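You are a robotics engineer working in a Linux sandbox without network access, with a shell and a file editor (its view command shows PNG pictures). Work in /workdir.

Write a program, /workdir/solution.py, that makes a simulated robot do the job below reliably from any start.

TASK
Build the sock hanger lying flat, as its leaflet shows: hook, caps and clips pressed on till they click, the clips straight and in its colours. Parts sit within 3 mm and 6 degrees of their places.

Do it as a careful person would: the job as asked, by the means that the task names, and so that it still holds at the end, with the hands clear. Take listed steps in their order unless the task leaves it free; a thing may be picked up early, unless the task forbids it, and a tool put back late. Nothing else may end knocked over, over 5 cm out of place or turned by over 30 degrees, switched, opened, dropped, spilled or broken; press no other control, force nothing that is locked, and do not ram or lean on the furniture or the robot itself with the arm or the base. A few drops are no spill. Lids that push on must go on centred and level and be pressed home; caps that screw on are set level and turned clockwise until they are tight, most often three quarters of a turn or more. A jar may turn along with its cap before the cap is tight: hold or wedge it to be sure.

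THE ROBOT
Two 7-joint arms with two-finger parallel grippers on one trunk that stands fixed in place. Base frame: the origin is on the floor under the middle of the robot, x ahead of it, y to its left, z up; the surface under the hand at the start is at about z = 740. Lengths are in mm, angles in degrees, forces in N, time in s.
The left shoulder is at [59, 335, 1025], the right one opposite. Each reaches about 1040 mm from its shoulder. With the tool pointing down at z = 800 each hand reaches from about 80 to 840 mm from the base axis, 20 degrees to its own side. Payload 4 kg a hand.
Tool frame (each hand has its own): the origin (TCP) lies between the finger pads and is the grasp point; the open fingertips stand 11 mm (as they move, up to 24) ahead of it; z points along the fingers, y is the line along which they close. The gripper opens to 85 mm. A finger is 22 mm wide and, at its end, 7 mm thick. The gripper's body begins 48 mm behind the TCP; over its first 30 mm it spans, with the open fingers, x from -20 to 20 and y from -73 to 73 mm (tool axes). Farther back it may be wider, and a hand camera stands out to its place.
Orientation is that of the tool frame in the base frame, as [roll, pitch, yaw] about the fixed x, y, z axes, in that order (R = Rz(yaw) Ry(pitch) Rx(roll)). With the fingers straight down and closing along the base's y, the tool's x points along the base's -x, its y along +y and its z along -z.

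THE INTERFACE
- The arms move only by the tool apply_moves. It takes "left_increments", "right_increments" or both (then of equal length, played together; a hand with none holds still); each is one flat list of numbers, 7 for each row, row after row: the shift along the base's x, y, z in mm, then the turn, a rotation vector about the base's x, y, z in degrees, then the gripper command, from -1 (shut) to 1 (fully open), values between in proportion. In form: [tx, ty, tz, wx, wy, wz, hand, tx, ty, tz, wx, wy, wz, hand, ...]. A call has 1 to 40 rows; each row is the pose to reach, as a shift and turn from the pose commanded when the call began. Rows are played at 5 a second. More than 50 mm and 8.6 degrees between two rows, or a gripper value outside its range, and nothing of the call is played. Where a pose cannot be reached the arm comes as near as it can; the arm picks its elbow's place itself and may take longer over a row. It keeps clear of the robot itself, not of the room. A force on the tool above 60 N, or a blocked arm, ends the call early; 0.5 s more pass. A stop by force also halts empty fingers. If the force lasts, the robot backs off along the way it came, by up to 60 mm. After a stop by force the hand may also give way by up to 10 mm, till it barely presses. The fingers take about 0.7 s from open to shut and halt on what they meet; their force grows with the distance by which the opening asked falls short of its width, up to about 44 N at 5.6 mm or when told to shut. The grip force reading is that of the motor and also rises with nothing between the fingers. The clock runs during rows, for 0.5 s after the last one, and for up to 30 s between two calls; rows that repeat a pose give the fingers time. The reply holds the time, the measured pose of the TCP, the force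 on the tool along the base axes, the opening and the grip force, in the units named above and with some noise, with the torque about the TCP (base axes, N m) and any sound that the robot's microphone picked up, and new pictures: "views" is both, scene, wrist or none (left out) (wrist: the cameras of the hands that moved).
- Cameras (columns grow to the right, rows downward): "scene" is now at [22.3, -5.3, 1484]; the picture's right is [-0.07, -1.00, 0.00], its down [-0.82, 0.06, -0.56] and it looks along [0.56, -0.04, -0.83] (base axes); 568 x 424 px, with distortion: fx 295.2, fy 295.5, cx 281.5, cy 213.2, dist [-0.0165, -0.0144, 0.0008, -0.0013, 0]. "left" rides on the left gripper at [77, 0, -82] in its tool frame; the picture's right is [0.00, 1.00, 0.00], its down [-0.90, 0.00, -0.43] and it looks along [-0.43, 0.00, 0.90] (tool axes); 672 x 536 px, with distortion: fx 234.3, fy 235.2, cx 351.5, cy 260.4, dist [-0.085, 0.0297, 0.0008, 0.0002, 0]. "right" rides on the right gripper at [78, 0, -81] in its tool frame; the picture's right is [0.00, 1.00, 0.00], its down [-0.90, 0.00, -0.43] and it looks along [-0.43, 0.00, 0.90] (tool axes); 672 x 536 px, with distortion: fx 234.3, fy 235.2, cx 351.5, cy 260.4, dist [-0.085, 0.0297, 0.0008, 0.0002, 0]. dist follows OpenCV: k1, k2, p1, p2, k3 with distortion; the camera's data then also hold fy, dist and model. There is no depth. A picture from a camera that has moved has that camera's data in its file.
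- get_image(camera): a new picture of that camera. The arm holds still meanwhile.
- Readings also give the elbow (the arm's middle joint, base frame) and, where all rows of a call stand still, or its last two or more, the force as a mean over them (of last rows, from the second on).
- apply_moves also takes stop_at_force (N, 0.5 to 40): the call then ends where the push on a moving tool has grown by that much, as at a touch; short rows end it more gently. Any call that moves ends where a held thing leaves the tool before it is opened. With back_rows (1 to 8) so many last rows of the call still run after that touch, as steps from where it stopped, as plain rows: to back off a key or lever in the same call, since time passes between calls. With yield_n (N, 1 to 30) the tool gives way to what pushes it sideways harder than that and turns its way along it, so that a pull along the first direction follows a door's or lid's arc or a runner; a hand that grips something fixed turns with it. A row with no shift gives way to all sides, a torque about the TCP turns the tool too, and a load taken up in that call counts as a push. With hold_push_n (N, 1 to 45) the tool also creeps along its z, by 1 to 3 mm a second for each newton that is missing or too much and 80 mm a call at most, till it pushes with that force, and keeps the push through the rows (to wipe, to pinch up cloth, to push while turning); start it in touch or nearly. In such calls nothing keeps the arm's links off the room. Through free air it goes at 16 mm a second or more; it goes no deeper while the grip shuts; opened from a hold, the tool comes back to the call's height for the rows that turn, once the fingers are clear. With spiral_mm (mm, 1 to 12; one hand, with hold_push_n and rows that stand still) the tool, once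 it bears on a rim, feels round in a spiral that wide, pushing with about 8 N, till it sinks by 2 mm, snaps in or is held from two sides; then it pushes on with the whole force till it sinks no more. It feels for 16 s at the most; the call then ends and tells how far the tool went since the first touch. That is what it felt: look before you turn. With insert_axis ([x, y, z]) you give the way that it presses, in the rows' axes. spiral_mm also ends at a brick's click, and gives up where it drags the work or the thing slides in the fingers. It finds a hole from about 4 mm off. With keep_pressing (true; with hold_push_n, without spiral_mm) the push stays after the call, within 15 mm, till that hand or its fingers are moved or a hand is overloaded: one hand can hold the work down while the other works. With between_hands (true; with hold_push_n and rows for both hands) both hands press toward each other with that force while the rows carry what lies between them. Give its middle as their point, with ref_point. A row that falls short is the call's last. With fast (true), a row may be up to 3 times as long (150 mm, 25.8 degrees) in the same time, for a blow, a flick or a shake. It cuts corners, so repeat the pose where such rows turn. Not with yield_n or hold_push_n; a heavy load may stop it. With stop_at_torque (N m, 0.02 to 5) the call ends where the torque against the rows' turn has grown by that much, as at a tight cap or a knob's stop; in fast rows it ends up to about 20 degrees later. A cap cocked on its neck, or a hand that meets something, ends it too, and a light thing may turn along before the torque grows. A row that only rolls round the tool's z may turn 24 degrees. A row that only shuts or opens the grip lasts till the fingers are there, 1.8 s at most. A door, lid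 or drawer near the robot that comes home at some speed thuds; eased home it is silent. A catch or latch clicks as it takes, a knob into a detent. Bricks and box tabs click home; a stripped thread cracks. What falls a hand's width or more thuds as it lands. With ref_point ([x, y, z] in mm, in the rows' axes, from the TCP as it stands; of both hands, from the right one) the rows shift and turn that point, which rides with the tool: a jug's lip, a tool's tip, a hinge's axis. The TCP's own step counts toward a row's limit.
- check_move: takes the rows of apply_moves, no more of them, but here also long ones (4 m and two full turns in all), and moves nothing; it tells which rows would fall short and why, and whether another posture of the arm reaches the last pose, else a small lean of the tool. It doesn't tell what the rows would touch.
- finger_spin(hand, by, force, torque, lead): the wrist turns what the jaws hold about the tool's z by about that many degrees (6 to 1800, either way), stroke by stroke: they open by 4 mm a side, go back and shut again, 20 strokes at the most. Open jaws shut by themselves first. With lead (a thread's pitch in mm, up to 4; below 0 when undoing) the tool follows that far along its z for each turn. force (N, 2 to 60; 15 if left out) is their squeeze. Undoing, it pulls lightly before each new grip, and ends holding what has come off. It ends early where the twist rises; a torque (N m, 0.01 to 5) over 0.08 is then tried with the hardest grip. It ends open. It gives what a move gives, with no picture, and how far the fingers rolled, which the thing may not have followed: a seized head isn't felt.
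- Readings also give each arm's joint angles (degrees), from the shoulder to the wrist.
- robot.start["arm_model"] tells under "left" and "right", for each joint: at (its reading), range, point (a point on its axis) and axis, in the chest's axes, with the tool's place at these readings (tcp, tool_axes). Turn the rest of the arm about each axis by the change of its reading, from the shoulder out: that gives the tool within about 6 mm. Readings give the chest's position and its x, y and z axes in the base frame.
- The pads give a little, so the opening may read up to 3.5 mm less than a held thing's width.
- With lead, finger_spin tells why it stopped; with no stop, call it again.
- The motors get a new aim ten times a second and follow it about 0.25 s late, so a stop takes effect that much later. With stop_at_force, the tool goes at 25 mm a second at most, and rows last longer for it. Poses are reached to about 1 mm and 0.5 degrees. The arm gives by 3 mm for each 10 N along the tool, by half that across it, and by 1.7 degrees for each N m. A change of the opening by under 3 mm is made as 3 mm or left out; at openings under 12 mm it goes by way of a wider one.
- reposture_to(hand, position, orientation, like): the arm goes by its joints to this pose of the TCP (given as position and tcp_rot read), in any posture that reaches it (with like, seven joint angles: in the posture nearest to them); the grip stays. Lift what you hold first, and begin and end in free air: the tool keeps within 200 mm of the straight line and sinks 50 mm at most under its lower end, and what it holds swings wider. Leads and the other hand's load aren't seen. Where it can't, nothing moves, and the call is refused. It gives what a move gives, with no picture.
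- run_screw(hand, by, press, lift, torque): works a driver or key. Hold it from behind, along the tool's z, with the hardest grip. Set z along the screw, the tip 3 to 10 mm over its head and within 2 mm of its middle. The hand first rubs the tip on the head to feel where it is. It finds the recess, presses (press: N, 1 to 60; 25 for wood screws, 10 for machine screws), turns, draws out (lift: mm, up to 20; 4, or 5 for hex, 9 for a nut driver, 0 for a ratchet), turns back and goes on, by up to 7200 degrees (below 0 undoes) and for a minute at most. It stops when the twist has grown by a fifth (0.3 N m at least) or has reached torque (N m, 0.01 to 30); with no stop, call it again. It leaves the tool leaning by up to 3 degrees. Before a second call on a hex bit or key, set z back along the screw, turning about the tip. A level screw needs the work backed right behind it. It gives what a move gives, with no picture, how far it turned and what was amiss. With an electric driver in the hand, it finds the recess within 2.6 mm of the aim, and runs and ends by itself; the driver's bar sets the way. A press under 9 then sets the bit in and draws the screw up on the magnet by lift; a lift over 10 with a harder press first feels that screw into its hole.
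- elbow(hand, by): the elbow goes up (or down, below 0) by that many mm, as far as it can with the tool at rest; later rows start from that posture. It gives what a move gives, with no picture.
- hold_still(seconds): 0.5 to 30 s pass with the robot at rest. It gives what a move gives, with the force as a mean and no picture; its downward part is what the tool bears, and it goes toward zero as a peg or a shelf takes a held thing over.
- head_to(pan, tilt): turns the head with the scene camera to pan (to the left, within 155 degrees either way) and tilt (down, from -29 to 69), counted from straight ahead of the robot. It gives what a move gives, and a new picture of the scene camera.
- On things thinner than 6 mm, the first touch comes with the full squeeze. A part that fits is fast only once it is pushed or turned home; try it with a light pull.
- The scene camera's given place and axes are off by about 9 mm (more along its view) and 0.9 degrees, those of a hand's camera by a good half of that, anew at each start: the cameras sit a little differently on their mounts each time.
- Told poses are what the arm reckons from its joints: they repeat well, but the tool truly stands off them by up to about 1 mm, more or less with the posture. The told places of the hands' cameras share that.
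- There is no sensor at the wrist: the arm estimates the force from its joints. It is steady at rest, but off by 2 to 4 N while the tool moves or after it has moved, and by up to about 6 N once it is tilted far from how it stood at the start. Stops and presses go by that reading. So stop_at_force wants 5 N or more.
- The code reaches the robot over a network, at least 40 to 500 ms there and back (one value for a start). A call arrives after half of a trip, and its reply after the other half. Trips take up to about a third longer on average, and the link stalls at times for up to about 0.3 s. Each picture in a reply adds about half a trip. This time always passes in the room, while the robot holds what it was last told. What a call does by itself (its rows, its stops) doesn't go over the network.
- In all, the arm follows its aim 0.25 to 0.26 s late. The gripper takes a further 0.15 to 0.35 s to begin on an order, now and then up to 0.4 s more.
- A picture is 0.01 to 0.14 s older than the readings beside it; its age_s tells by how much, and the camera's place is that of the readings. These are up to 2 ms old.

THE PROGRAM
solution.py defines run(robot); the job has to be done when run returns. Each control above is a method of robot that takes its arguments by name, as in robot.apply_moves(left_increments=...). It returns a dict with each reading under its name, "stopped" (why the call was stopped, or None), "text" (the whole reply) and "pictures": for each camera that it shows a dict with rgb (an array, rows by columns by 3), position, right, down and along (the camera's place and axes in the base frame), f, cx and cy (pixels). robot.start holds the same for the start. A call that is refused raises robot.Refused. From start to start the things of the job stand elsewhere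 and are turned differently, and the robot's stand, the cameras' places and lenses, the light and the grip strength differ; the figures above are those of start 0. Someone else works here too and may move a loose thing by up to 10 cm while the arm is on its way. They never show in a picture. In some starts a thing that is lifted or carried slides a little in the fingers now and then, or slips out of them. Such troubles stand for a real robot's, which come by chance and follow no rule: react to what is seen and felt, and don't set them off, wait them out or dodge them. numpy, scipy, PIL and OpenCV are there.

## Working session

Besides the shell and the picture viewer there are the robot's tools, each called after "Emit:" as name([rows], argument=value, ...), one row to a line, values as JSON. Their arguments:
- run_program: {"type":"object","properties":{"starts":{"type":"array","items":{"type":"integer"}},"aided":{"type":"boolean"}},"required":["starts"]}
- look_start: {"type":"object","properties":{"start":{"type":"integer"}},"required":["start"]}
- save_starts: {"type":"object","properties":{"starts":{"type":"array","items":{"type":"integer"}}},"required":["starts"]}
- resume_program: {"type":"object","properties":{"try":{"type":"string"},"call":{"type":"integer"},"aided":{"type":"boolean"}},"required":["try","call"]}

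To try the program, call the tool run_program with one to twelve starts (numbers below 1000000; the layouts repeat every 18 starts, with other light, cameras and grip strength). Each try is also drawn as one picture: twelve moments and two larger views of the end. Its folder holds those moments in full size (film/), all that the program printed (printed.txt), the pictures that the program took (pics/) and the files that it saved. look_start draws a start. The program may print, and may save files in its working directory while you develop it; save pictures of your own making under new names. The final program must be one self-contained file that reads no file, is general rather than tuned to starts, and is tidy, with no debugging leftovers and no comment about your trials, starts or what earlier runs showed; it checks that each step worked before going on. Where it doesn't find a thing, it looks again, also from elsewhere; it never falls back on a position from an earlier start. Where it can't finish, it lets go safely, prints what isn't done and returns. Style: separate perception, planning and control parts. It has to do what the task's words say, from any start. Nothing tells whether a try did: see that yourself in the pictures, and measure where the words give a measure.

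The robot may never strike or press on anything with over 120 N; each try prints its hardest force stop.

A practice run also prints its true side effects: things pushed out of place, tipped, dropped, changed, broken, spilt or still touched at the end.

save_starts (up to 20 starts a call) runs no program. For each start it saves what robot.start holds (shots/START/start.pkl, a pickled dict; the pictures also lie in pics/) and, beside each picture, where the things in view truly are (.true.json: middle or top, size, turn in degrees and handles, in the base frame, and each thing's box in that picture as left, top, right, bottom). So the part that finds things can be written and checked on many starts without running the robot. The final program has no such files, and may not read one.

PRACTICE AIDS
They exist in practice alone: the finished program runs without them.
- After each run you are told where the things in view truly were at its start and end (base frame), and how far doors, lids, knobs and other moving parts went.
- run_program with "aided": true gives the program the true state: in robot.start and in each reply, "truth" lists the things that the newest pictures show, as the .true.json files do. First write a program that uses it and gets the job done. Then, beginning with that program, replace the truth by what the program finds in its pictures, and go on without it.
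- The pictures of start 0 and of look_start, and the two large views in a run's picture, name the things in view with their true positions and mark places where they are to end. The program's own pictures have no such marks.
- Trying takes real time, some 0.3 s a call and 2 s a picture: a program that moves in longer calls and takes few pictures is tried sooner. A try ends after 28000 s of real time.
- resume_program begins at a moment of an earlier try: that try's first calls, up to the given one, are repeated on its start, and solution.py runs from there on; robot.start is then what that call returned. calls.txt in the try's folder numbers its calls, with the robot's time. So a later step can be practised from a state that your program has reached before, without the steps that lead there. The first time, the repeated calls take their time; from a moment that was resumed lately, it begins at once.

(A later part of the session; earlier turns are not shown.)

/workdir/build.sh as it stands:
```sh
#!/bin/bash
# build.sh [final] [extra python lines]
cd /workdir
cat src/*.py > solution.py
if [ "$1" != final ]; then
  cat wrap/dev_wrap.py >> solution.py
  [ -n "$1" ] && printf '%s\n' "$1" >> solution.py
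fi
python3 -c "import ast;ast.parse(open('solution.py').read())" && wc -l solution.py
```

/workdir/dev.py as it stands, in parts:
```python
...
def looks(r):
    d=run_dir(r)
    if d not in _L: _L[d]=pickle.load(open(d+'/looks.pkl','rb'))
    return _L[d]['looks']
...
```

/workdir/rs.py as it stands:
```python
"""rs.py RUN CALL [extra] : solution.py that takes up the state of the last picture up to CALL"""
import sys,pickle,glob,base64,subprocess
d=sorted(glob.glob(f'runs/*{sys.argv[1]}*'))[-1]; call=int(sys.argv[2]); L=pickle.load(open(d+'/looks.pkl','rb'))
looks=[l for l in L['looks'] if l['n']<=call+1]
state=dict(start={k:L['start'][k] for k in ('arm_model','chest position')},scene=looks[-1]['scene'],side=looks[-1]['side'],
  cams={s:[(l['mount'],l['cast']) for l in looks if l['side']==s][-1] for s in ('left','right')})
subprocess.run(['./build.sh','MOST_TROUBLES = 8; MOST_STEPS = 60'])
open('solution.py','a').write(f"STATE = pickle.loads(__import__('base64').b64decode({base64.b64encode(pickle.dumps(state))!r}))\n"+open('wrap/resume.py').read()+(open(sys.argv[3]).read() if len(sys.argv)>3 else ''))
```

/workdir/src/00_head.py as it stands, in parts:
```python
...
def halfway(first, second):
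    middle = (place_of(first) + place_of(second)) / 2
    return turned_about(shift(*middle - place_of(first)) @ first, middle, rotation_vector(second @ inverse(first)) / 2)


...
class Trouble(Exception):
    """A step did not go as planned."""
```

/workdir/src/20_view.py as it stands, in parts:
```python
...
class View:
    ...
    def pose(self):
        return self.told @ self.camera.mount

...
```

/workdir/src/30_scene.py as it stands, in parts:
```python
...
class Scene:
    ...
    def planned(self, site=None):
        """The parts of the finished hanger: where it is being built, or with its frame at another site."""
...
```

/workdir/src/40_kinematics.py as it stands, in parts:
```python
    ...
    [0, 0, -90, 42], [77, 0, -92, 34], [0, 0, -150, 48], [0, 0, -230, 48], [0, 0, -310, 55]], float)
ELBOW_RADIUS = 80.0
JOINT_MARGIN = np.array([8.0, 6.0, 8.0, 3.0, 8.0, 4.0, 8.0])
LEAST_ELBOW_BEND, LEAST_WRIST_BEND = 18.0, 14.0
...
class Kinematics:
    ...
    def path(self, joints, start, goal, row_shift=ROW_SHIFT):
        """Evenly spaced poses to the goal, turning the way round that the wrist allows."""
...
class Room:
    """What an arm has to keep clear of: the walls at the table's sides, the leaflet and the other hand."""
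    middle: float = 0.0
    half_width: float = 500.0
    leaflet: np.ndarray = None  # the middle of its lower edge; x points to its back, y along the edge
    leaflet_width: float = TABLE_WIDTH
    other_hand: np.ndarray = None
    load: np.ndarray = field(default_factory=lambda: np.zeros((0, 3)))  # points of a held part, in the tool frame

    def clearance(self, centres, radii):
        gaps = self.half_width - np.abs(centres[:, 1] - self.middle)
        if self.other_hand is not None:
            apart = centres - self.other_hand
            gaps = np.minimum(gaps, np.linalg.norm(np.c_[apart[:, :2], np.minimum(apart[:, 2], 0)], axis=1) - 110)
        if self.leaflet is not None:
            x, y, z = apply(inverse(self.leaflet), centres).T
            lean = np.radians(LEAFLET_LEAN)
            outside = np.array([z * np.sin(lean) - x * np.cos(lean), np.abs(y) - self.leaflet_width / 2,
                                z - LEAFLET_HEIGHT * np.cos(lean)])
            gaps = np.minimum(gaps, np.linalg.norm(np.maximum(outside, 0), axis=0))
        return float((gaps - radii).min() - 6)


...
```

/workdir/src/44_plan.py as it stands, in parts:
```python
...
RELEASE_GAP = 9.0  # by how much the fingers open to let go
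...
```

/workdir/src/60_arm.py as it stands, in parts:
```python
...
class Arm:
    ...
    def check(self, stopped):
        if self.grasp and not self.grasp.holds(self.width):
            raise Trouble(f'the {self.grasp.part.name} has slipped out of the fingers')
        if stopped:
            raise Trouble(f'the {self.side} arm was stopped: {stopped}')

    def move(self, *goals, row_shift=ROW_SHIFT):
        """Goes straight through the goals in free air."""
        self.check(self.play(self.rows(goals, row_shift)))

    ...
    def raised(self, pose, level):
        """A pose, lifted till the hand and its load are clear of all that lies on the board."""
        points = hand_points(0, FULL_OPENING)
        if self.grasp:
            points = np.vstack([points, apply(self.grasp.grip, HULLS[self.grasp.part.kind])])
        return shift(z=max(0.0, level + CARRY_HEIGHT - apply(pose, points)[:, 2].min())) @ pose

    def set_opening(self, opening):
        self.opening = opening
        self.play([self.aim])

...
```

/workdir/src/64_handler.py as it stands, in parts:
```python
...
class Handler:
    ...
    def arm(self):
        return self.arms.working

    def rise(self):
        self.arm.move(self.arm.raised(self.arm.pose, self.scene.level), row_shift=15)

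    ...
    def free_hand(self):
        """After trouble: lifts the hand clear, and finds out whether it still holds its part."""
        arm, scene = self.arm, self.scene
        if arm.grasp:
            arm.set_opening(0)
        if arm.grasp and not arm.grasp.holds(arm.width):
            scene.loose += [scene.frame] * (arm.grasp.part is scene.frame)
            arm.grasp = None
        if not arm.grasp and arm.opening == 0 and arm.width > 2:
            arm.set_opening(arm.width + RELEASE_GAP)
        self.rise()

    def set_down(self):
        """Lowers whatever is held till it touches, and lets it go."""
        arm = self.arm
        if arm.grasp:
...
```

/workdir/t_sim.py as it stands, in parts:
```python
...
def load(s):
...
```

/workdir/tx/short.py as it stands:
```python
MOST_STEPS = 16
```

```bash
cd /workdir && ls runs/036_start67 && ./lg 036_start67 1 90; cat wrap/resume.py; head -c 1500 runs/036_start67/calls.txt | tail -c 300; tail -30 runs/036_start67/calls.txt | cut -c1-250
```

```text
calls.txt
film
film.png
log.txt
looks.pkl
pics
printed.txt
solution.py
< next_plan Plan(right G(teal bar r0 [466.9 -72.7 h18.3] s0.00 tool[470.8 -69.9 776.7 y-71.7 p8.0 r-0.0] w27.0 o53.0) -> [542.9 -116.9 h-0.2]) (0.1s)
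> look_at teal bar r0 [466.9 -72.7 h18.3] s0.00 -71.69
 #1 212s r 4 [472.6 -88.5 939.3 y-71.6 p11.8 r0.3] F [2. 0. 0.] w84.8
 #2 picture 003_right
 observe view3 [466.93 -72.71 754.69] 110 (1.5s)
 new teal bar r3 [506.2 -65.0 769.0 h-1.3 t139.0] s0.92
 gone teal bar r0 [466.9 -72.7 h18.3] s0.00
< next_plan Plan(right G(teal bar r3 [506.2 -65.0 769.0 h-1.3 t139.0] s0.92 tool[516.5 -111.3 780.2 y-91.3 p-0.0 r-20.0] w20.1 o46.1) -> [540.6 -32.8 761.9 h-30.1 t35.5])
> look_at teal bar r3 [506.2 -65.0 769.0 h-1.3 t139.0] s0.92 -91.35
 #3 215s r 4 [509.1 -81.8 948.9 y-91.5 p12.1 r0.1] F [ 1. -0. 0.] w84.8
 #4 picture 005_right
 observe view5 [509.47 -65.08 765.27] 110 (1.5s)
 fresh teal bar r3 [506.6 -64.9 769.0 h-1.3 t139.0] s0.92 moved [0.39 0.06 0. ]
< next_plan Plan(right G(teal bar r3 [506.6 -64.9 769.0 h-1.3 t139.0] s0.92 tool[517.0 -111.2 780.2 y-91.3 p-0.0 r-20.0] w20.1 o46.1) -> [540.6 -32.8 761.9 h-30.1 t35.5])
> pick G(teal bar r3 [506.6 -64.9 769.0 h-1.3 t139.0] s0.92 tool[517.0 -111.2 780.2 y-91.3 p-0.0 r-20.0] w20.1 o46.1)
 #5 219s r 7 [516.9 -111.4 807.5 y-91.3 p-0.1 r-20.2] F [-0. 1. 1.] w46.0
 #6 221s r 7 [516.9 -111.2 783.4 y-91.3 p-0.1 r-20.1] F [ 1. -0. 1.] w46.0 s8
 #7 222s r 1 [516.9 -111.2 783.5 y-91.3 p-0.1 r-20.1] F [ 1. -1. 1.] w26.0
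 #8 224s r 3 [516.8 -111.2 780.0 y-91.3 p-0.1 r-20.1] F [ 1. -1. 0.] w26.0 s8
 #9 225s r 1 [517.2 -111.0 780.9 y-91.4 p-0.1 r-20.1] F [ 1. -1. 1.] w10.0
 #10 227s r 6 [516.9 -111.1 825.8 y-91.3 p-0.0 r-20.1] F [ 0. -1. 1.] w10.0
> lay_down [540.6 -32.8 761.9 h-30.1 t35.5]
 #11 228s r 2 [517.1 -111.3 838.2 y-91.3 p-0.0 r-20.1] F [ 0. -2. -1.] w10.0
 #12 229s r 2 [517.3 -111.5 880.3 y-91.3 p-0.1 r-20.1] F [ 0. -1. 0.] w10.0
 #13 231s r reposture_to [517.4 -111.2 880.5 y-91.3 p-0.3 r-20.1] F [0. 0. 1.] w10.0
 #14 234s r 14 [508.8 -68.1 838.4 y-119.8 p0.1 r54.4] F [ 0. 1. -1.] w10.0
 #15 picture 016_right
 held teal bar r3 [543.0 -35.3 823.1 h-30.6 t34.2] s0.85 moved [ 2.04 -0.26 2.97] [ 0.02 -1.29 -0.58]
 observe view16 [537.67 -31.11 754.69] 100 (0.6s)
 #16 236s r 2 [506.5 -66.0 799.8 y-120.1 p-0.3 r53.2] F [-1. 2. -0.] w10.0
 #17 238s r 8 [507.3 -66.0 775.7 y-119.9 p-1.0 r53.6] F [-1. 1. 5.] w10.0 s8
 #18 240s r 1 [507.4 -66.0 775.7 y-119.9 p-1.0 r53.7] F [ 0. 1. -0.] w16.0
 #19 243s r 12 [488.3 -56.4 832.7 y-119.5 p-0.3 r53.1] F [-1. 2. -1.] w16.0
 !! TROUBLE the right arm was stopped: out of reach
> recover
 #20 244s r 2 [488.4 -56.2 832.3 y-119.6 p-0.3 r53.2] F [-1. 2. -1.] w15.6
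 !! TROUBLE the right arm was stopped: out of reach
> recover
 #21 245s r 2 [488.4 -56.2 832.3 y-119.6 p-0.3 r53.2] F [-1. 2. -1.] w15.6
 !! TROUBLE the right arm was stopped: out of reach
> recover
 #22 246s r 2 [488.4 -56.2 832.3 y-119.6 p-0.3 r53.2] F [-1. 2. -1.] w15.6
 !! TROUBLE the right arm was stopped: out of reach
> recover
 #23 247s r 2 [488.4 -56.2 832.3 y-119.6 p-0.3 r53.2] F [-1. 3. -1.] w15.6
 !! TROUBLE the right arm was stopped: out of reach
> recover
 #24 248s r 2 [488.4 -56.2 832.3 y-119.6 p-0.3 r53.2] F [-1. 2. -1.] w15.6
 !! TROUBLE the right arm was stopped: out of reach
> recover
 #25 249s r 2 [488.4 -56.2 832.3 y-119.6 p-0.3 r53.2] F [-1. 2. -1.] w15.6
 !! TROUBLE the right arm was stopped: out of reach
> recover
 #26 249s r 2 [488.4 -56.2 832.3 y-119.6 p-0.3 r53.2] F [-1. 2. -1.] w15.6
 !! TROUBLE the right arm was stopped: out of reach
> recover
 #27 250s r 2 [488.4 -56.2 832.3 y-119.6 p-0.3 r53.2] F [-1. 2. -1.] w15.6
 !! TROUBLE the right arm was stopped: out of reach
!! TROUBLE too much went wrong
> set_down
#28 251s r 2 [488.4 -56.2 832.3 y-119.6 p-0.3 r53.2] F [-1. 2. -1.] w15.6
!! TROUBLE the right arm was stopped: out of reach
#29 252s r 3 [488.4 -56.2 832.3 y-119.6 p-0.3 r53.2] F [-1. 2. -1.] w15.6
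!! TROUBLE the right arm was stopped: out of reach
END 29 calls 252.3 s; cpu 5
_kin = Kinematics.__init__
Kinematics.__init__ = lambda self, start, side: _kin(self, STATE['start'], side)
def explore(self):
    S = STATE['scene']; sc = self.scene = Scene(S['board'], S['rim'], S['frame']); sc.leaflet = S['leaflet']
    sc.loose = [sc.frame if q[0] == 'frame' else Part(*q) for q in S['loose']]
    cs = [c for c, _ in S['slots']]; sc.steps = building_steps(cs[-12:-6], cs[-6:])
    for s, (c, fl) in zip(sc.slots, S['slots']): s.filled = fl
    if S['bar'] is not None: sc.bar = Part('bar', 'teal', S['bar'])
    self.arms.set_room(middle=sc.board[1, 3], half_width=TABLE_WIDTH / 2 - 10, leaflet=sc.leaflet, leaflet_width=LEAFLET_WIDTH + 20)
    for arm, other in itertools.permutations(self.arms):
        arm.reach.set_room(other_hand=place_of(other.reach.parking) + [30, 0, 0])
        arm.camera.mount, arm.camera.cast = STATE['cams'][arm.side]; arm.camera.calibrated = True
    self.arms.working = self.arms.both[STATE['side']]
Scout.explore = explore
.8 s get_image
59 109.3 s apply_moves
60 111.6 s apply_moves
61 113.0 s apply_moves
62 114.9 s apply_moves
63 117.2 s apply_moves
64 117.3 s get_image
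65 119.2 s apply_moves
66 121.3 s apply_moves
67 122.7 s apply_moves
68 124.6 s apply_moves
69 127.3 s apply_moves
70 127.4 s get_image
71 131.5 s ap116 210.0 s apply_moves
117 211.6 s apply_moves
118 211.8 s get_image
119 215.0 s apply_moves
120 215.2 s get_image
121 218.9 s apply_moves
122 221.0 s apply_moves
123 222.5 s apply_moves
124 223.8 s apply_moves
125 225.2 s apply_moves
126 227.1 s apply_moves
127 228.1 s apply_moves
128 229.2 s apply_moves
129 230.9 s reposture_to
130 234.3 s apply_moves
131 234.5 s get_image
132 236.2 s apply_moves
133 238.4 s apply_moves
134 240.1 s apply_moves
135 243.4 s apply_moves
136 244.2 s apply_moves
137 245.1 s apply_moves
138 246.0 s apply_moves
139 246.8 s apply_moves
140 247.7 s apply_moves
141 248.6 s apply_moves
142 249.4 s apply_moves
143 250.3 s apply_moves
144 251.2 s apply_moves
145 252.3 s apply_moves
```

```bash
cd /workdir && cat > solution.py <<'E'
import numpy as np
def run(robot):
    s=robot.start
    print(s['text'][:1500])
    for inc in ([0,0,10,0,0,0,-0.6],[0,0,45,0,0,0,-0.6],[20,-10,10,0,0,0,-0.6],[20,-20,30,0,-5,0,-0.6]):
        r=robot.check_move(right_increments=inc)
        print(inc, r['text'][:600])
    r=robot.apply_moves(right_increments=[0,0,10,0,0,0,-0.6]*2)
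    print(r['text'][:1500]); print([k for k in r])
E
```

```text
(no output)
```

Emit:
resume_program(try="036_start67", call=135)

```text
start 67: the program ran to its end; ended at 245 s after 5 calls; force stops 0; side effects: none; picture: runs/037_start67/film.png
truly, at the start (base frame, mm): white hanger frame middle [613.0, -75.0, 760.0], turned -80.0 degrees; teal hanger bar middle [473.0, -71.0, 760.0], turned -72.0 degrees; grey hanger link middle [750.0, 2.0, 755.0], turned -154.0 degrees; grey hanger link middle [719.0, -542.0, 755.0], turned -25.0 degrees; teal hanger hook middle [703.0, -345.0, 756.0], turned -125.0 degrees; black press cap middle [700.0, 303.0, 755.0], turned 64.0 degrees; black press cap middle [808.0, 291.0, 746.0], turned -160.0 degrees; black press cap middle [716.0, -162.0, 755.0], turned -173.0 degrees; black press cap middle [714.0, -217.0, 755.0], turned 8.0 degrees; red hanger clip middle [479.0, 201.0, 756.0], turned -120.0 degrees; yellow hanger clip middle [458.0, -392.0, 756.0], turned -121.0 degrees; blue hanger clip middle [648.0, 142.0, 756.0], turned 72.0 degrees; blue hanger clip middle [580.0, -420.0, 756.0], turned -90.0 degrees; yellow hanger clip middle [548.0, -541.0, 756.0], turned -69.0 degrees; red hanger clip middle [581.0, 204.0, 756.0], turned 100.0 degrees; blue hanger clip middle [541.0, -313.0, 756.0], turned -41.0 degrees
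truly, at the end (base frame, mm): white hanger frame middle [665.0, -117.0, 760.0], turned -90.0 degrees; teal hanger bar middle [535.0, -30.0, 760.0], turned -118.0 degrees; grey hanger link middle [750.0, 2.0, 755.0], turned -154.0 degrees; grey hanger link middle [719.0, -542.0, 755.0], turned -25.0 degrees; teal hanger hook middle [723.0, -117.0, 756.0], turned -88.0 degrees; black press cap middle [700.0, 303.0, 755.0], turned 64.0 degrees; black press cap middle [808.0, 291.0, 746.0], turned -160.0 degrees; black press cap middle [716.0, -162.0, 755.0], turned -173.0 degrees; black press cap middle [714.0, -217.0, 755.0], turned 8.0 degrees; red hanger clip middle [480.0, 201.0, 756.0], turned -120.0 degrees; yellow hanger clip middle [458.0, -392.0, 756.0], turned -121.0 degrees; blue hanger clip middle [648.0, 142.0, 756.0], turned 72.0 degrees; blue hanger clip middle [580.0, -420.0, 756.0], turned -90.0 degrees; yellow hanger clip middle [548.0, -541.0, 756.0], turned -69.0 degrees; red hanger clip middle [581.0, 204.0, 756.0], turned 100.0 degrees; blue hanger clip middle [583.0, -320.0, 756.0], turned -90.0 degrees
sition: [488.8, -55.8, 833.7]
right_tcp_rot: [-126.8, 0.4, -119.6]
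right_contact_force: [-1.3, 2.6, -0.3]
right_wrist_torque: [-0.4, 0.05, -0.26]
right_width: 15.6
right_grasp_force: 0.0
right_joint angles: [101.6, 71.1, 69.5, 107.9, -20.0, 27.8, -162.7]
right_elbow: [-11.2, 64.0, 1154.9]
right hand out of reach, approached as far as the arm can: row 11 (row 11: the arm would meet the robot's body; short by 4.0 mm and 0.0 degrees)
right joints allow a turn about the tool's z of: [0.0, 0.0]
chest position: [-0.0, -0.0, 1024.8]
chest axes: [[1.0, 0.0, 0.0], [0.0, 1.0, 0.0], [0.0, 0.0, 1.0]]
stops so far: 1
[0, 0, 10, 0, 0, 0, -0.6] right hand would fall short: row 1 (row 1: the arm would meet the robot's body; short by 10.0 mm and 0.0 degrees; another posture of the arm reaches the last pose)
[0, 0, 45, 0, 0, 0, -0.6] right hand would fall short: row 1 (row 1: the arm would meet the robot's body; short by 45.0 mm and 0.0 degrees; another posture of the arm reaches the last pose)
[20, -10, 10, 0, 0, 0, -0.6] every row is in reach
[20, -20, 30, 0, -5, 0, -0.6] every row is in reach
t: 244.4
left_position: [250.3, 356.5, 999.7]
left_tcp_rot: [179.9, 0.1, -0.1]
left_contact_force: [-0.1, 0.3, 0.2]
left_wrist_torque: [0.14, -0.19, 0.3]
left_width: 85.2
left_grasp_force: 0.0
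left_joint angles: [13.2, -14.3, 16.3, 127.2, 4.3, 66.7, 1.1]
left_elbow: [-38.1, 359.0, 1433.1]
right_position: [488.8, -55.8, 833.3]
right_tcp_rot: [-126.7, 0.4, -119.6]
right_contact_force: [-1.3, 2.4, -0.4]
right_wrist_torque: [-0.39, 0.03, -0.25]
right_width: 15.6
right_grasp_force: 0.1
right_joint angles: [101.6, 71.3, 69.5, 107.9, -20.0, 27.9, -162.7]
right_elbow: [-10.9, 64.1, 1154.1]
right hand out of reach, approached as far as the arm can: row 1 (row 1: the arm would meet the robot's body; short by 10.0 mm and 0.0 degrees)
right joints allow a turn about the tool's z of: [0.0, 0.0]
chest position: [-0.0, -0.0, 1024.8]
chest axes: [[1.0, 0.0, 0.0], [0.0, 1.0, 0.0], [0.0, 0.0, 1.0]]
stops so far: 1
['stopped', 'text', 't', 'left_position', 'left_tcp_rot', 'left_contact_force', 'left_wrist_torque', 'left_width', 'left_grasp_force', 'left_joint angles', 'left_elbow', 'right_position', 'right_tcp_rot', 'right_contact_force', 'right_wrist_torque', 'right_width', 'right_grasp_force', 'right_joint angles', 'right_elbow', 'right hand out of reach, approached as far as the arm can', "right joints allow a turn about the tool's z of", 'chest position', 'chest axes', 'stops so far', 'pictures']
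```

```bash
cd /workdir && python3 - <<'E'
import pickle
L=pickle.load(open('runs/035_start67/looks.pkl','rb'))
print(L['start']['arm_model']['right']['range'], L['start']['arm_model']['right']['at'])
E
cat > solution.py <<'E'
import numpy as np
def run(robot):
    r=robot.elbow(hand='right', by=300)
    print(r['text'][300:1500])
    r=robot.apply_moves(right_increments=[0,0,10,0,0,0,-0.6]*2)
    print(r['text'][300:1500])
E
```

```text
[[-175.0, 175.0], [-126.0, 126.0], [-175.0, 175.0], [2.0, 145.0], [-175.0, 175.0], [-117.0, 117.0], [-175.0, 175.0]] [-21.49, 35.11, -53.84, 83.47, 28.61, 75.86, 145.68]
```

Emit:
resume_program(try="036_start67", call=135)

```text
start 67: the program ran to its end; ended at 245 s after 2 calls; force stops 0; side effects: none; picture: runs/038_start67/film.png
truly, at the start (base frame, mm): white hanger frame middle [613.0, -75.0, 760.0], turned -80.0 degrees; teal hanger bar middle [473.0, -71.0, 760.0], turned -72.0 degrees; grey hanger link middle [750.0, 2.0, 755.0], turned -154.0 degrees; grey hanger link middle [719.0, -542.0, 755.0], turned -25.0 degrees; teal hanger hook middle [703.0, -345.0, 756.0], turned -125.0 degrees; black press cap middle [700.0, 303.0, 755.0], turned 64.0 degrees; black press cap middle [808.0, 291.0, 746.0], turned -160.0 degrees; black press cap middle [716.0, -162.0, 755.0], turned -173.0 degrees; black press cap middle [714.0, -217.0, 755.0], turned 8.0 degrees; red hanger clip middle [479.0, 201.0, 756.0], turned -120.0 degrees; yellow hanger clip middle [458.0, -392.0, 756.0], turned -121.0 degrees; blue hanger clip middle [648.0, 142.0, 756.0], turned 72.0 degrees; blue hanger clip middle [580.0, -420.0, 756.0], turned -90.0 degrees; yellow hanger clip middle [548.0, -541.0, 756.0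], turned -69.0 degrees; red hanger clip middle [581.0, 204.0, 756.0], turned 100.0 degrees; blue hanger clip middle [541.0, -313.0, 756.0], turned -41.0 degrees
truly, at the end (base frame, mm): white hanger frame middle [665.0, -117.0, 760.0], turned -90.0 degrees; teal hanger bar middle [535.0, -30.0, 760.0], turned -118.0 degrees; grey hanger link middle [750.0, 2.0, 755.0], turned -154.0 degrees; grey hanger link middle [719.0, -542.0, 755.0], turned -25.0 degrees; teal hanger hook middle [723.0, -117.0, 756.0], turned -88.0 degrees; black press cap middle [700.0, 303.0, 755.0], turned 64.0 degrees; black press cap middle [808.0, 291.0, 746.0], turned -160.0 degrees; black press cap middle [716.0, -162.0, 755.0], turned -173.0 degrees; black press cap middle [714.0, -217.0, 755.0], turned 8.0 degrees; red hanger clip middle [480.0, 201.0, 756.0], turned -120.0 degrees; yellow hanger clip middle [458.0, -392.0, 756.0], turned -121.0 degrees; blue hanger clip middle [648.0, 142.0, 756.0], turned 72.0 degrees; blue hanger clip middle [580.0, -420.0, 756.0], turned -90.0 degrees; yellow hanger clip middle [548.0, -541.0, 756.0], turned -69.0 degrees; red hanger clip middle [581.0, 204.0, 756.0], turned 100.0 degrees; blue hanger clip middle [583.0, -320.0, 756.0], turned -90.0 degrees
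tion: [488.8, -55.8, 833.3]
right_tcp_rot: [-126.7, 0.4, -119.6]
right_contact_force: [-1.2, 2.2, -0.2]
right_wrist_torque: [-0.37, 0.06, -0.24]
right_width: 15.6
right_grasp_force: 0.1
right_joint angles: [101.6, 71.3, 69.5, 107.9, -20.0, 27.9, -162.7]
right_elbow: [-10.9, 64.1, 1154.1]
right hand out of reach, approached as far as the arm can: row 1
chest position: [-0.0, -0.0, 1024.8]
chest axes: [[1.0, 0.0, 0.0], [0.0, 1.0, 0.0], [0.0, 0.0, 1.0]]
stops so far: 1
tion: [488.8, -55.8, 833.3]
right_tcp_rot: [-126.7, 0.4, -119.6]
right_contact_force: [-1.4, 2.3, -0.3]
right_wrist_torque: [-0.38, 0.03, -0.24]
right_width: 15.6
right_grasp_force: 0.2
right_joint angles: [101.6, 71.3, 69.5, 107.9, -20.0, 27.9, -162.7]
right_elbow: [-10.9, 64.1, 1154.1]
right hand out of reach, approached as far as the arm can: row 1 (row 1: the arm would meet the robot's body; short by 10.0 mm and 0.0 degrees)
right joints allow a turn about the tool's z of: [0.0, 0.0]
chest position: [-0.0, -0.0, 1024.8]
chest axes: [[1.0, 0.0, 0.0], [0.0, 1.0, 0.0], [0.0, 0.0, 1.0]]
stops so far: 1
```

```bash
cd /workdir && python3 - <<'E'
import sys; sys.path.insert(0,'/workdir'); from ed import *
sub(KIN,"ELBOW_RADIUS = 80.0\n","ELBOW_RADIUS, TRUNK_RADIUS = 80.0, 80.0\n")
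sub(KIN,'''"""What an arm has to keep clear of: the walls at the table's sides, the leaflet and the other hand."""''',
 '''"""What an arm has to keep clear of: the walls at the table's sides, the trunk, the other hand and the leaflet."""''')
sub(KIN,"""        gaps = self.half_width - np.abs(centres[:, 1] - self.middle)
""","""        gaps = self.half_width - np.abs(centres[:, 1] - self.middle)
        gaps = np.minimum(gaps, np.hypot(*centres[:, :2].T) - TRUNK_RADIUS)
""")
sub(HEAD,'''    """A step did not go as planned."""
''','''    """A step did not go as planned."""


class OutOfReach(Trouble):
    """An arm fell short of a pose."""
''')
sub(A,"""        if stopped:
            raise Trouble(f'the {self.side} arm was stopped: {stopped}')
""","""        if stopped:
            raise (OutOfReach if stopped == 'out of reach' else Trouble)(f'the {self.side} arm was stopped: {stopped}')
""")
sub(H,"""            arm.set_opening(arm.width + RELEASE_GAP)
        self.rise()
""","""            arm.set_opening(arm.width + RELEASE_GAP)
        try:
            self.rise()
        except OutOfReach:
            arm.move(arm.raised(halfway(arm.pose, arm.reach.neutral), scene.level), row_shift=15)
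""")
E
cat t_sim.py | head -80; time python3 t_sim.py '[0,3,15,7,9]' 2>&1 | tail -20
```

```text
from dev import *
def ps(pose): return f'[{pose[0,3]:.0f} {pose[1,3]:.0f} {pose[2,3]:.1f} h{heading(pose):.0f}]'
def ts(pose):
    y = heading(pose @ DOWN); r = rotation_vector(turn(z=-y) @ pose @ DOWN)
    return f'[{pose[0,3]:.0f} {pose[1,3]:.0f} {pose[2,3]:.1f} y{y:.0f} p{-r[1]:.0f} r{r[0]:.0f}]'
def load(s):
    parts,st=pickle.load(open(f'data/scene{s}.pkl','rb')); B,rim,L=LAY[s]
    sc=Scene(B,rim,parts[0][2]); sc.leaflet=L
    sc.steps=building_steps('red yellow blue blue yellow red'.split(),'blue red yellow yellow red blue'.split())
    sc.loose+=[Part(*p) for p in parts[1:]]
    for p in sc.loose:
        if p.kind=='link' and p.rest==2: p.pose=turned_about(p.pose,p.middle,180*UP)@turn(x=222); p.rest=1
        if len(sys.argv)>2 and p.kind in ('link','hook','clip'): r=len(RESTS[p.kind])-1; p.pose,p.rest=sc.relief([]).settle(p.kind,r,*p.middle[:2],p.yaw),r
    R={side:Reach(Kinematics(st,side),side) for side in SIDES}
    for a,b in (SIDES,SIDES[::-1]): R[a].set_room(middle=B[1,3],half_width=TABLE_WIDTH/2-10,leaflet=L,leaflet_width=LEAFLET_WIDTH+20)
    for a,b in (SIDES,SIDES[::-1]): R[a].set_room(other_hand=place_of(R[b].parking)+[30,0,0])
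    return sc,R
def sim(s,verbose=True):
    sc,R=load(s); pl=Planner(sc,R); side='right'; n=0; tr=0; T=0; sw=0
    while (slots:=sc.next_slots()) and n<90:
        done=False
        for part,slot in itertools.product(sc.loose,slots):
            if part.kind==slot.kind in('frame','bar') and pl.in_place(part): sc.fill(slot,part); done=True; break
        if done: continue
        t0=time.time(); plan=pl.next_plan(slots,side); n+=1; T+=time.time()-t0
        if plan is None: print(s,'NO PLAN',[x.name for x in slots],[(p.name,p.rest,ps(p.pose)) for p in sc.loose if p.kind==slots[0].kind]); return
        sw+=side!=plan.side; side=plan.side; g=plan.grasp; p=g.part
        if verbose: print(f'{time.time()-t0:.1f}s',side[0],p.name,f'r{p.rest} t{slope(p.lean):.0f}',ps(p.pose),ts(g.tool),f'w{g.width:.0f}/{g.opening:.0f}','->',plan.slot.name if plan.slot else ps(plan.target)+ts(plan.target@inverse(g.grip)))
        sc.take(p)
        if plan.slot: p.pose=sc.place(plan.slot); sc.fill(plan.slot,p)
        else:
            tr+=1; p.pose,p.rest=g.handling.landing(p.kind,plan.target,sc.level),g.handling.rest; sc.loose.append(p); sc.passed_on=p; sc.fresh=[p]
    print(s,'done' if not slots else 'STUCK',n,'plans',tr,'transfers',sw,'switches',f'{T:.0f}s',flush=True)
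if __name__=='__main__':
    ss=eval(sys.argv[1])
    for s in ss: sim(s,len(ss)<2)
0 done 27 plans 8 transfers 5 switches 4s
3 done 29 plans 10 transfers 4 switches 4s
15 done 26 plans 7 transfers 4 switches 3s
7 done 27 plans 8 transfers 7 switches 3s
9 done 26 plans 7 transfers 4 switches 3s
real	0m17.814s
user	0m16.996s
sys	0m0.929s
```

```bash
cd /workdir && (timeout 500 python3 t_sim.py 'list(range(18))' 2>&1 | tail -20 &  timeout 500 python3 t_sim.py '[0,3,15]' inv 2>&1 | tail; wait); python3 rs.py 035_start67 116 tx/short.py
```

```text
0 done 47 plans 28 transfers 6 switches 11s
3 done 50 plans 31 transfers 11 switches 13s
15 done 50 plans 31 transfers 7 switches 12s
0 done 27 plans 8 transfers 5 switches 4s
1 done 26 plans 7 transfers 7 switches 3s
2 done 26 plans 7 transfers 4 switches 3s
3 done 29 plans 10 transfers 4 switches 4s
4 done 25 plans 6 transfers 3 switches 3s
5 done 25 plans 6 transfers 5 switches 3s
6 done 28 plans 9 transfers 6 switches 3s
7 done 27 plans 8 transfers 7 switches 3s
8 done 28 plans 9 transfers 4 switches 4s
9 done 26 plans 7 transfers 4 switches 3s
10 done 27 plans 8 transfers 5 switches 3s
11 done 26 plans 7 transfers 3 switches 3s
12 done 29 plans 10 transfers 5 switches 4s
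13 done 24 plans 5 transfers 6 switches 2s
14 done 28 plans 9 transfers 6 switches 4s
15 done 26 plans 7 transfers 4 switches 3s
16 done 30 plans 11 transfers 4 switches 4s
17 done 27 plans 8 transfers 5 switches 5s
2807 solution.py
```

Emit:
resume_program(try="035_start67", call=116)

```text
start 67: the program ran to its end; ended at 402 s after 105 calls; force stops 0; side effects: none; picture: runs/039_start67/film.png
truly, at the start (base frame, mm): white hanger frame middle [613.0, -75.0, 760.0], turned -80.0 degrees; teal hanger bar middle [473.0, -71.0, 760.0], turned -72.0 degrees; grey hanger link middle [750.0, 2.0, 755.0], turned -154.0 degrees; grey hanger link middle [719.0, -542.0, 755.0], turned -25.0 degrees; teal hanger hook middle [703.0, -345.0, 756.0], turned -125.0 degrees; black press cap middle [700.0, 303.0, 755.0], turned 64.0 degrees; black press cap middle [808.0, 291.0, 746.0], turned -160.0 degrees; black press cap middle [716.0, -162.0, 755.0], turned -173.0 degrees; black press cap middle [714.0, -217.0, 755.0], turned 8.0 degrees; red hanger clip middle [479.0, 201.0, 756.0], turned -120.0 degrees; yellow hanger clip middle [458.0, -392.0, 756.0], turned -121.0 degrees; blue hanger clip middle [648.0, 142.0, 756.0], turned 72.0 degrees; blue hanger clip middle [580.0, -420.0, 756.0], turned -90.0 degrees; yellow hanger clip middle [548.0, -541.0, 756.0], turned -69.0 degrees; red hanger clip middle [581.0, 204.0, 756.0], turned 100.0 degrees; blue hanger clip middle [541.0, -313.0, 756.0], turned -41.0 degrees
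truly, at the end (base frame, mm): white hanger frame middle [666.0, -117.0, 760.0], turned -90.0 degrees; teal hanger bar middle [548.0, -117.0, 760.0], turned -90.0 degrees; grey hanger link middle [592.0, 33.0, 765.0], turned -90.0 degrees; grey hanger link middle [591.0, -267.0, 765.0], turned -90.0 degrees; teal hanger hook middle [723.0, -116.0, 756.0], turned -89.0 degrees; black press cap middle [700.0, 303.0, 755.0], turned 64.0 degrees; black press cap middle [808.0, 291.0, 746.0], turned -160.0 degrees; black press cap middle [716.0, -162.0, 755.0], turned -173.0 degrees; black press cap middle [714.0, -217.0, 755.0], turned 8.0 degrees; red hanger clip middle [480.0, 201.0, 756.0], turned -120.0 degrees; yellow hanger clip middle [458.0, -392.0, 756.0], turned -121.0 degrees; blue hanger clip middle [648.0, 142.0, 756.0], turned 72.0 degrees; blue hanger clip middle [580.0, -420.0, 756.0], turned -90.0 degrees; yellow hanger clip middle [548.0, -541.0, 756.0], turned -69.0 degrees; red hanger clip middle [581.0, 204.0, 756.0], turned 100.0 degrees; blue hanger clip middle [583.0, -320.0, 756.0], turned -90.0 degrees
Stopped: the job makes no headway
Not done: the frame's left cap, the frame's right cap, the bar's left cap, the bar's right cap, the frame's clip 1, the frame's clip 2, the frame's clip 3, the frame's clip 4, the frame's clip 5, the frame's clip 6, the bar's clip 1, the bar's clip 2, the bar's clip 3, the bar's clip 4, the bar's clip 5, the bar's clip 6
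```

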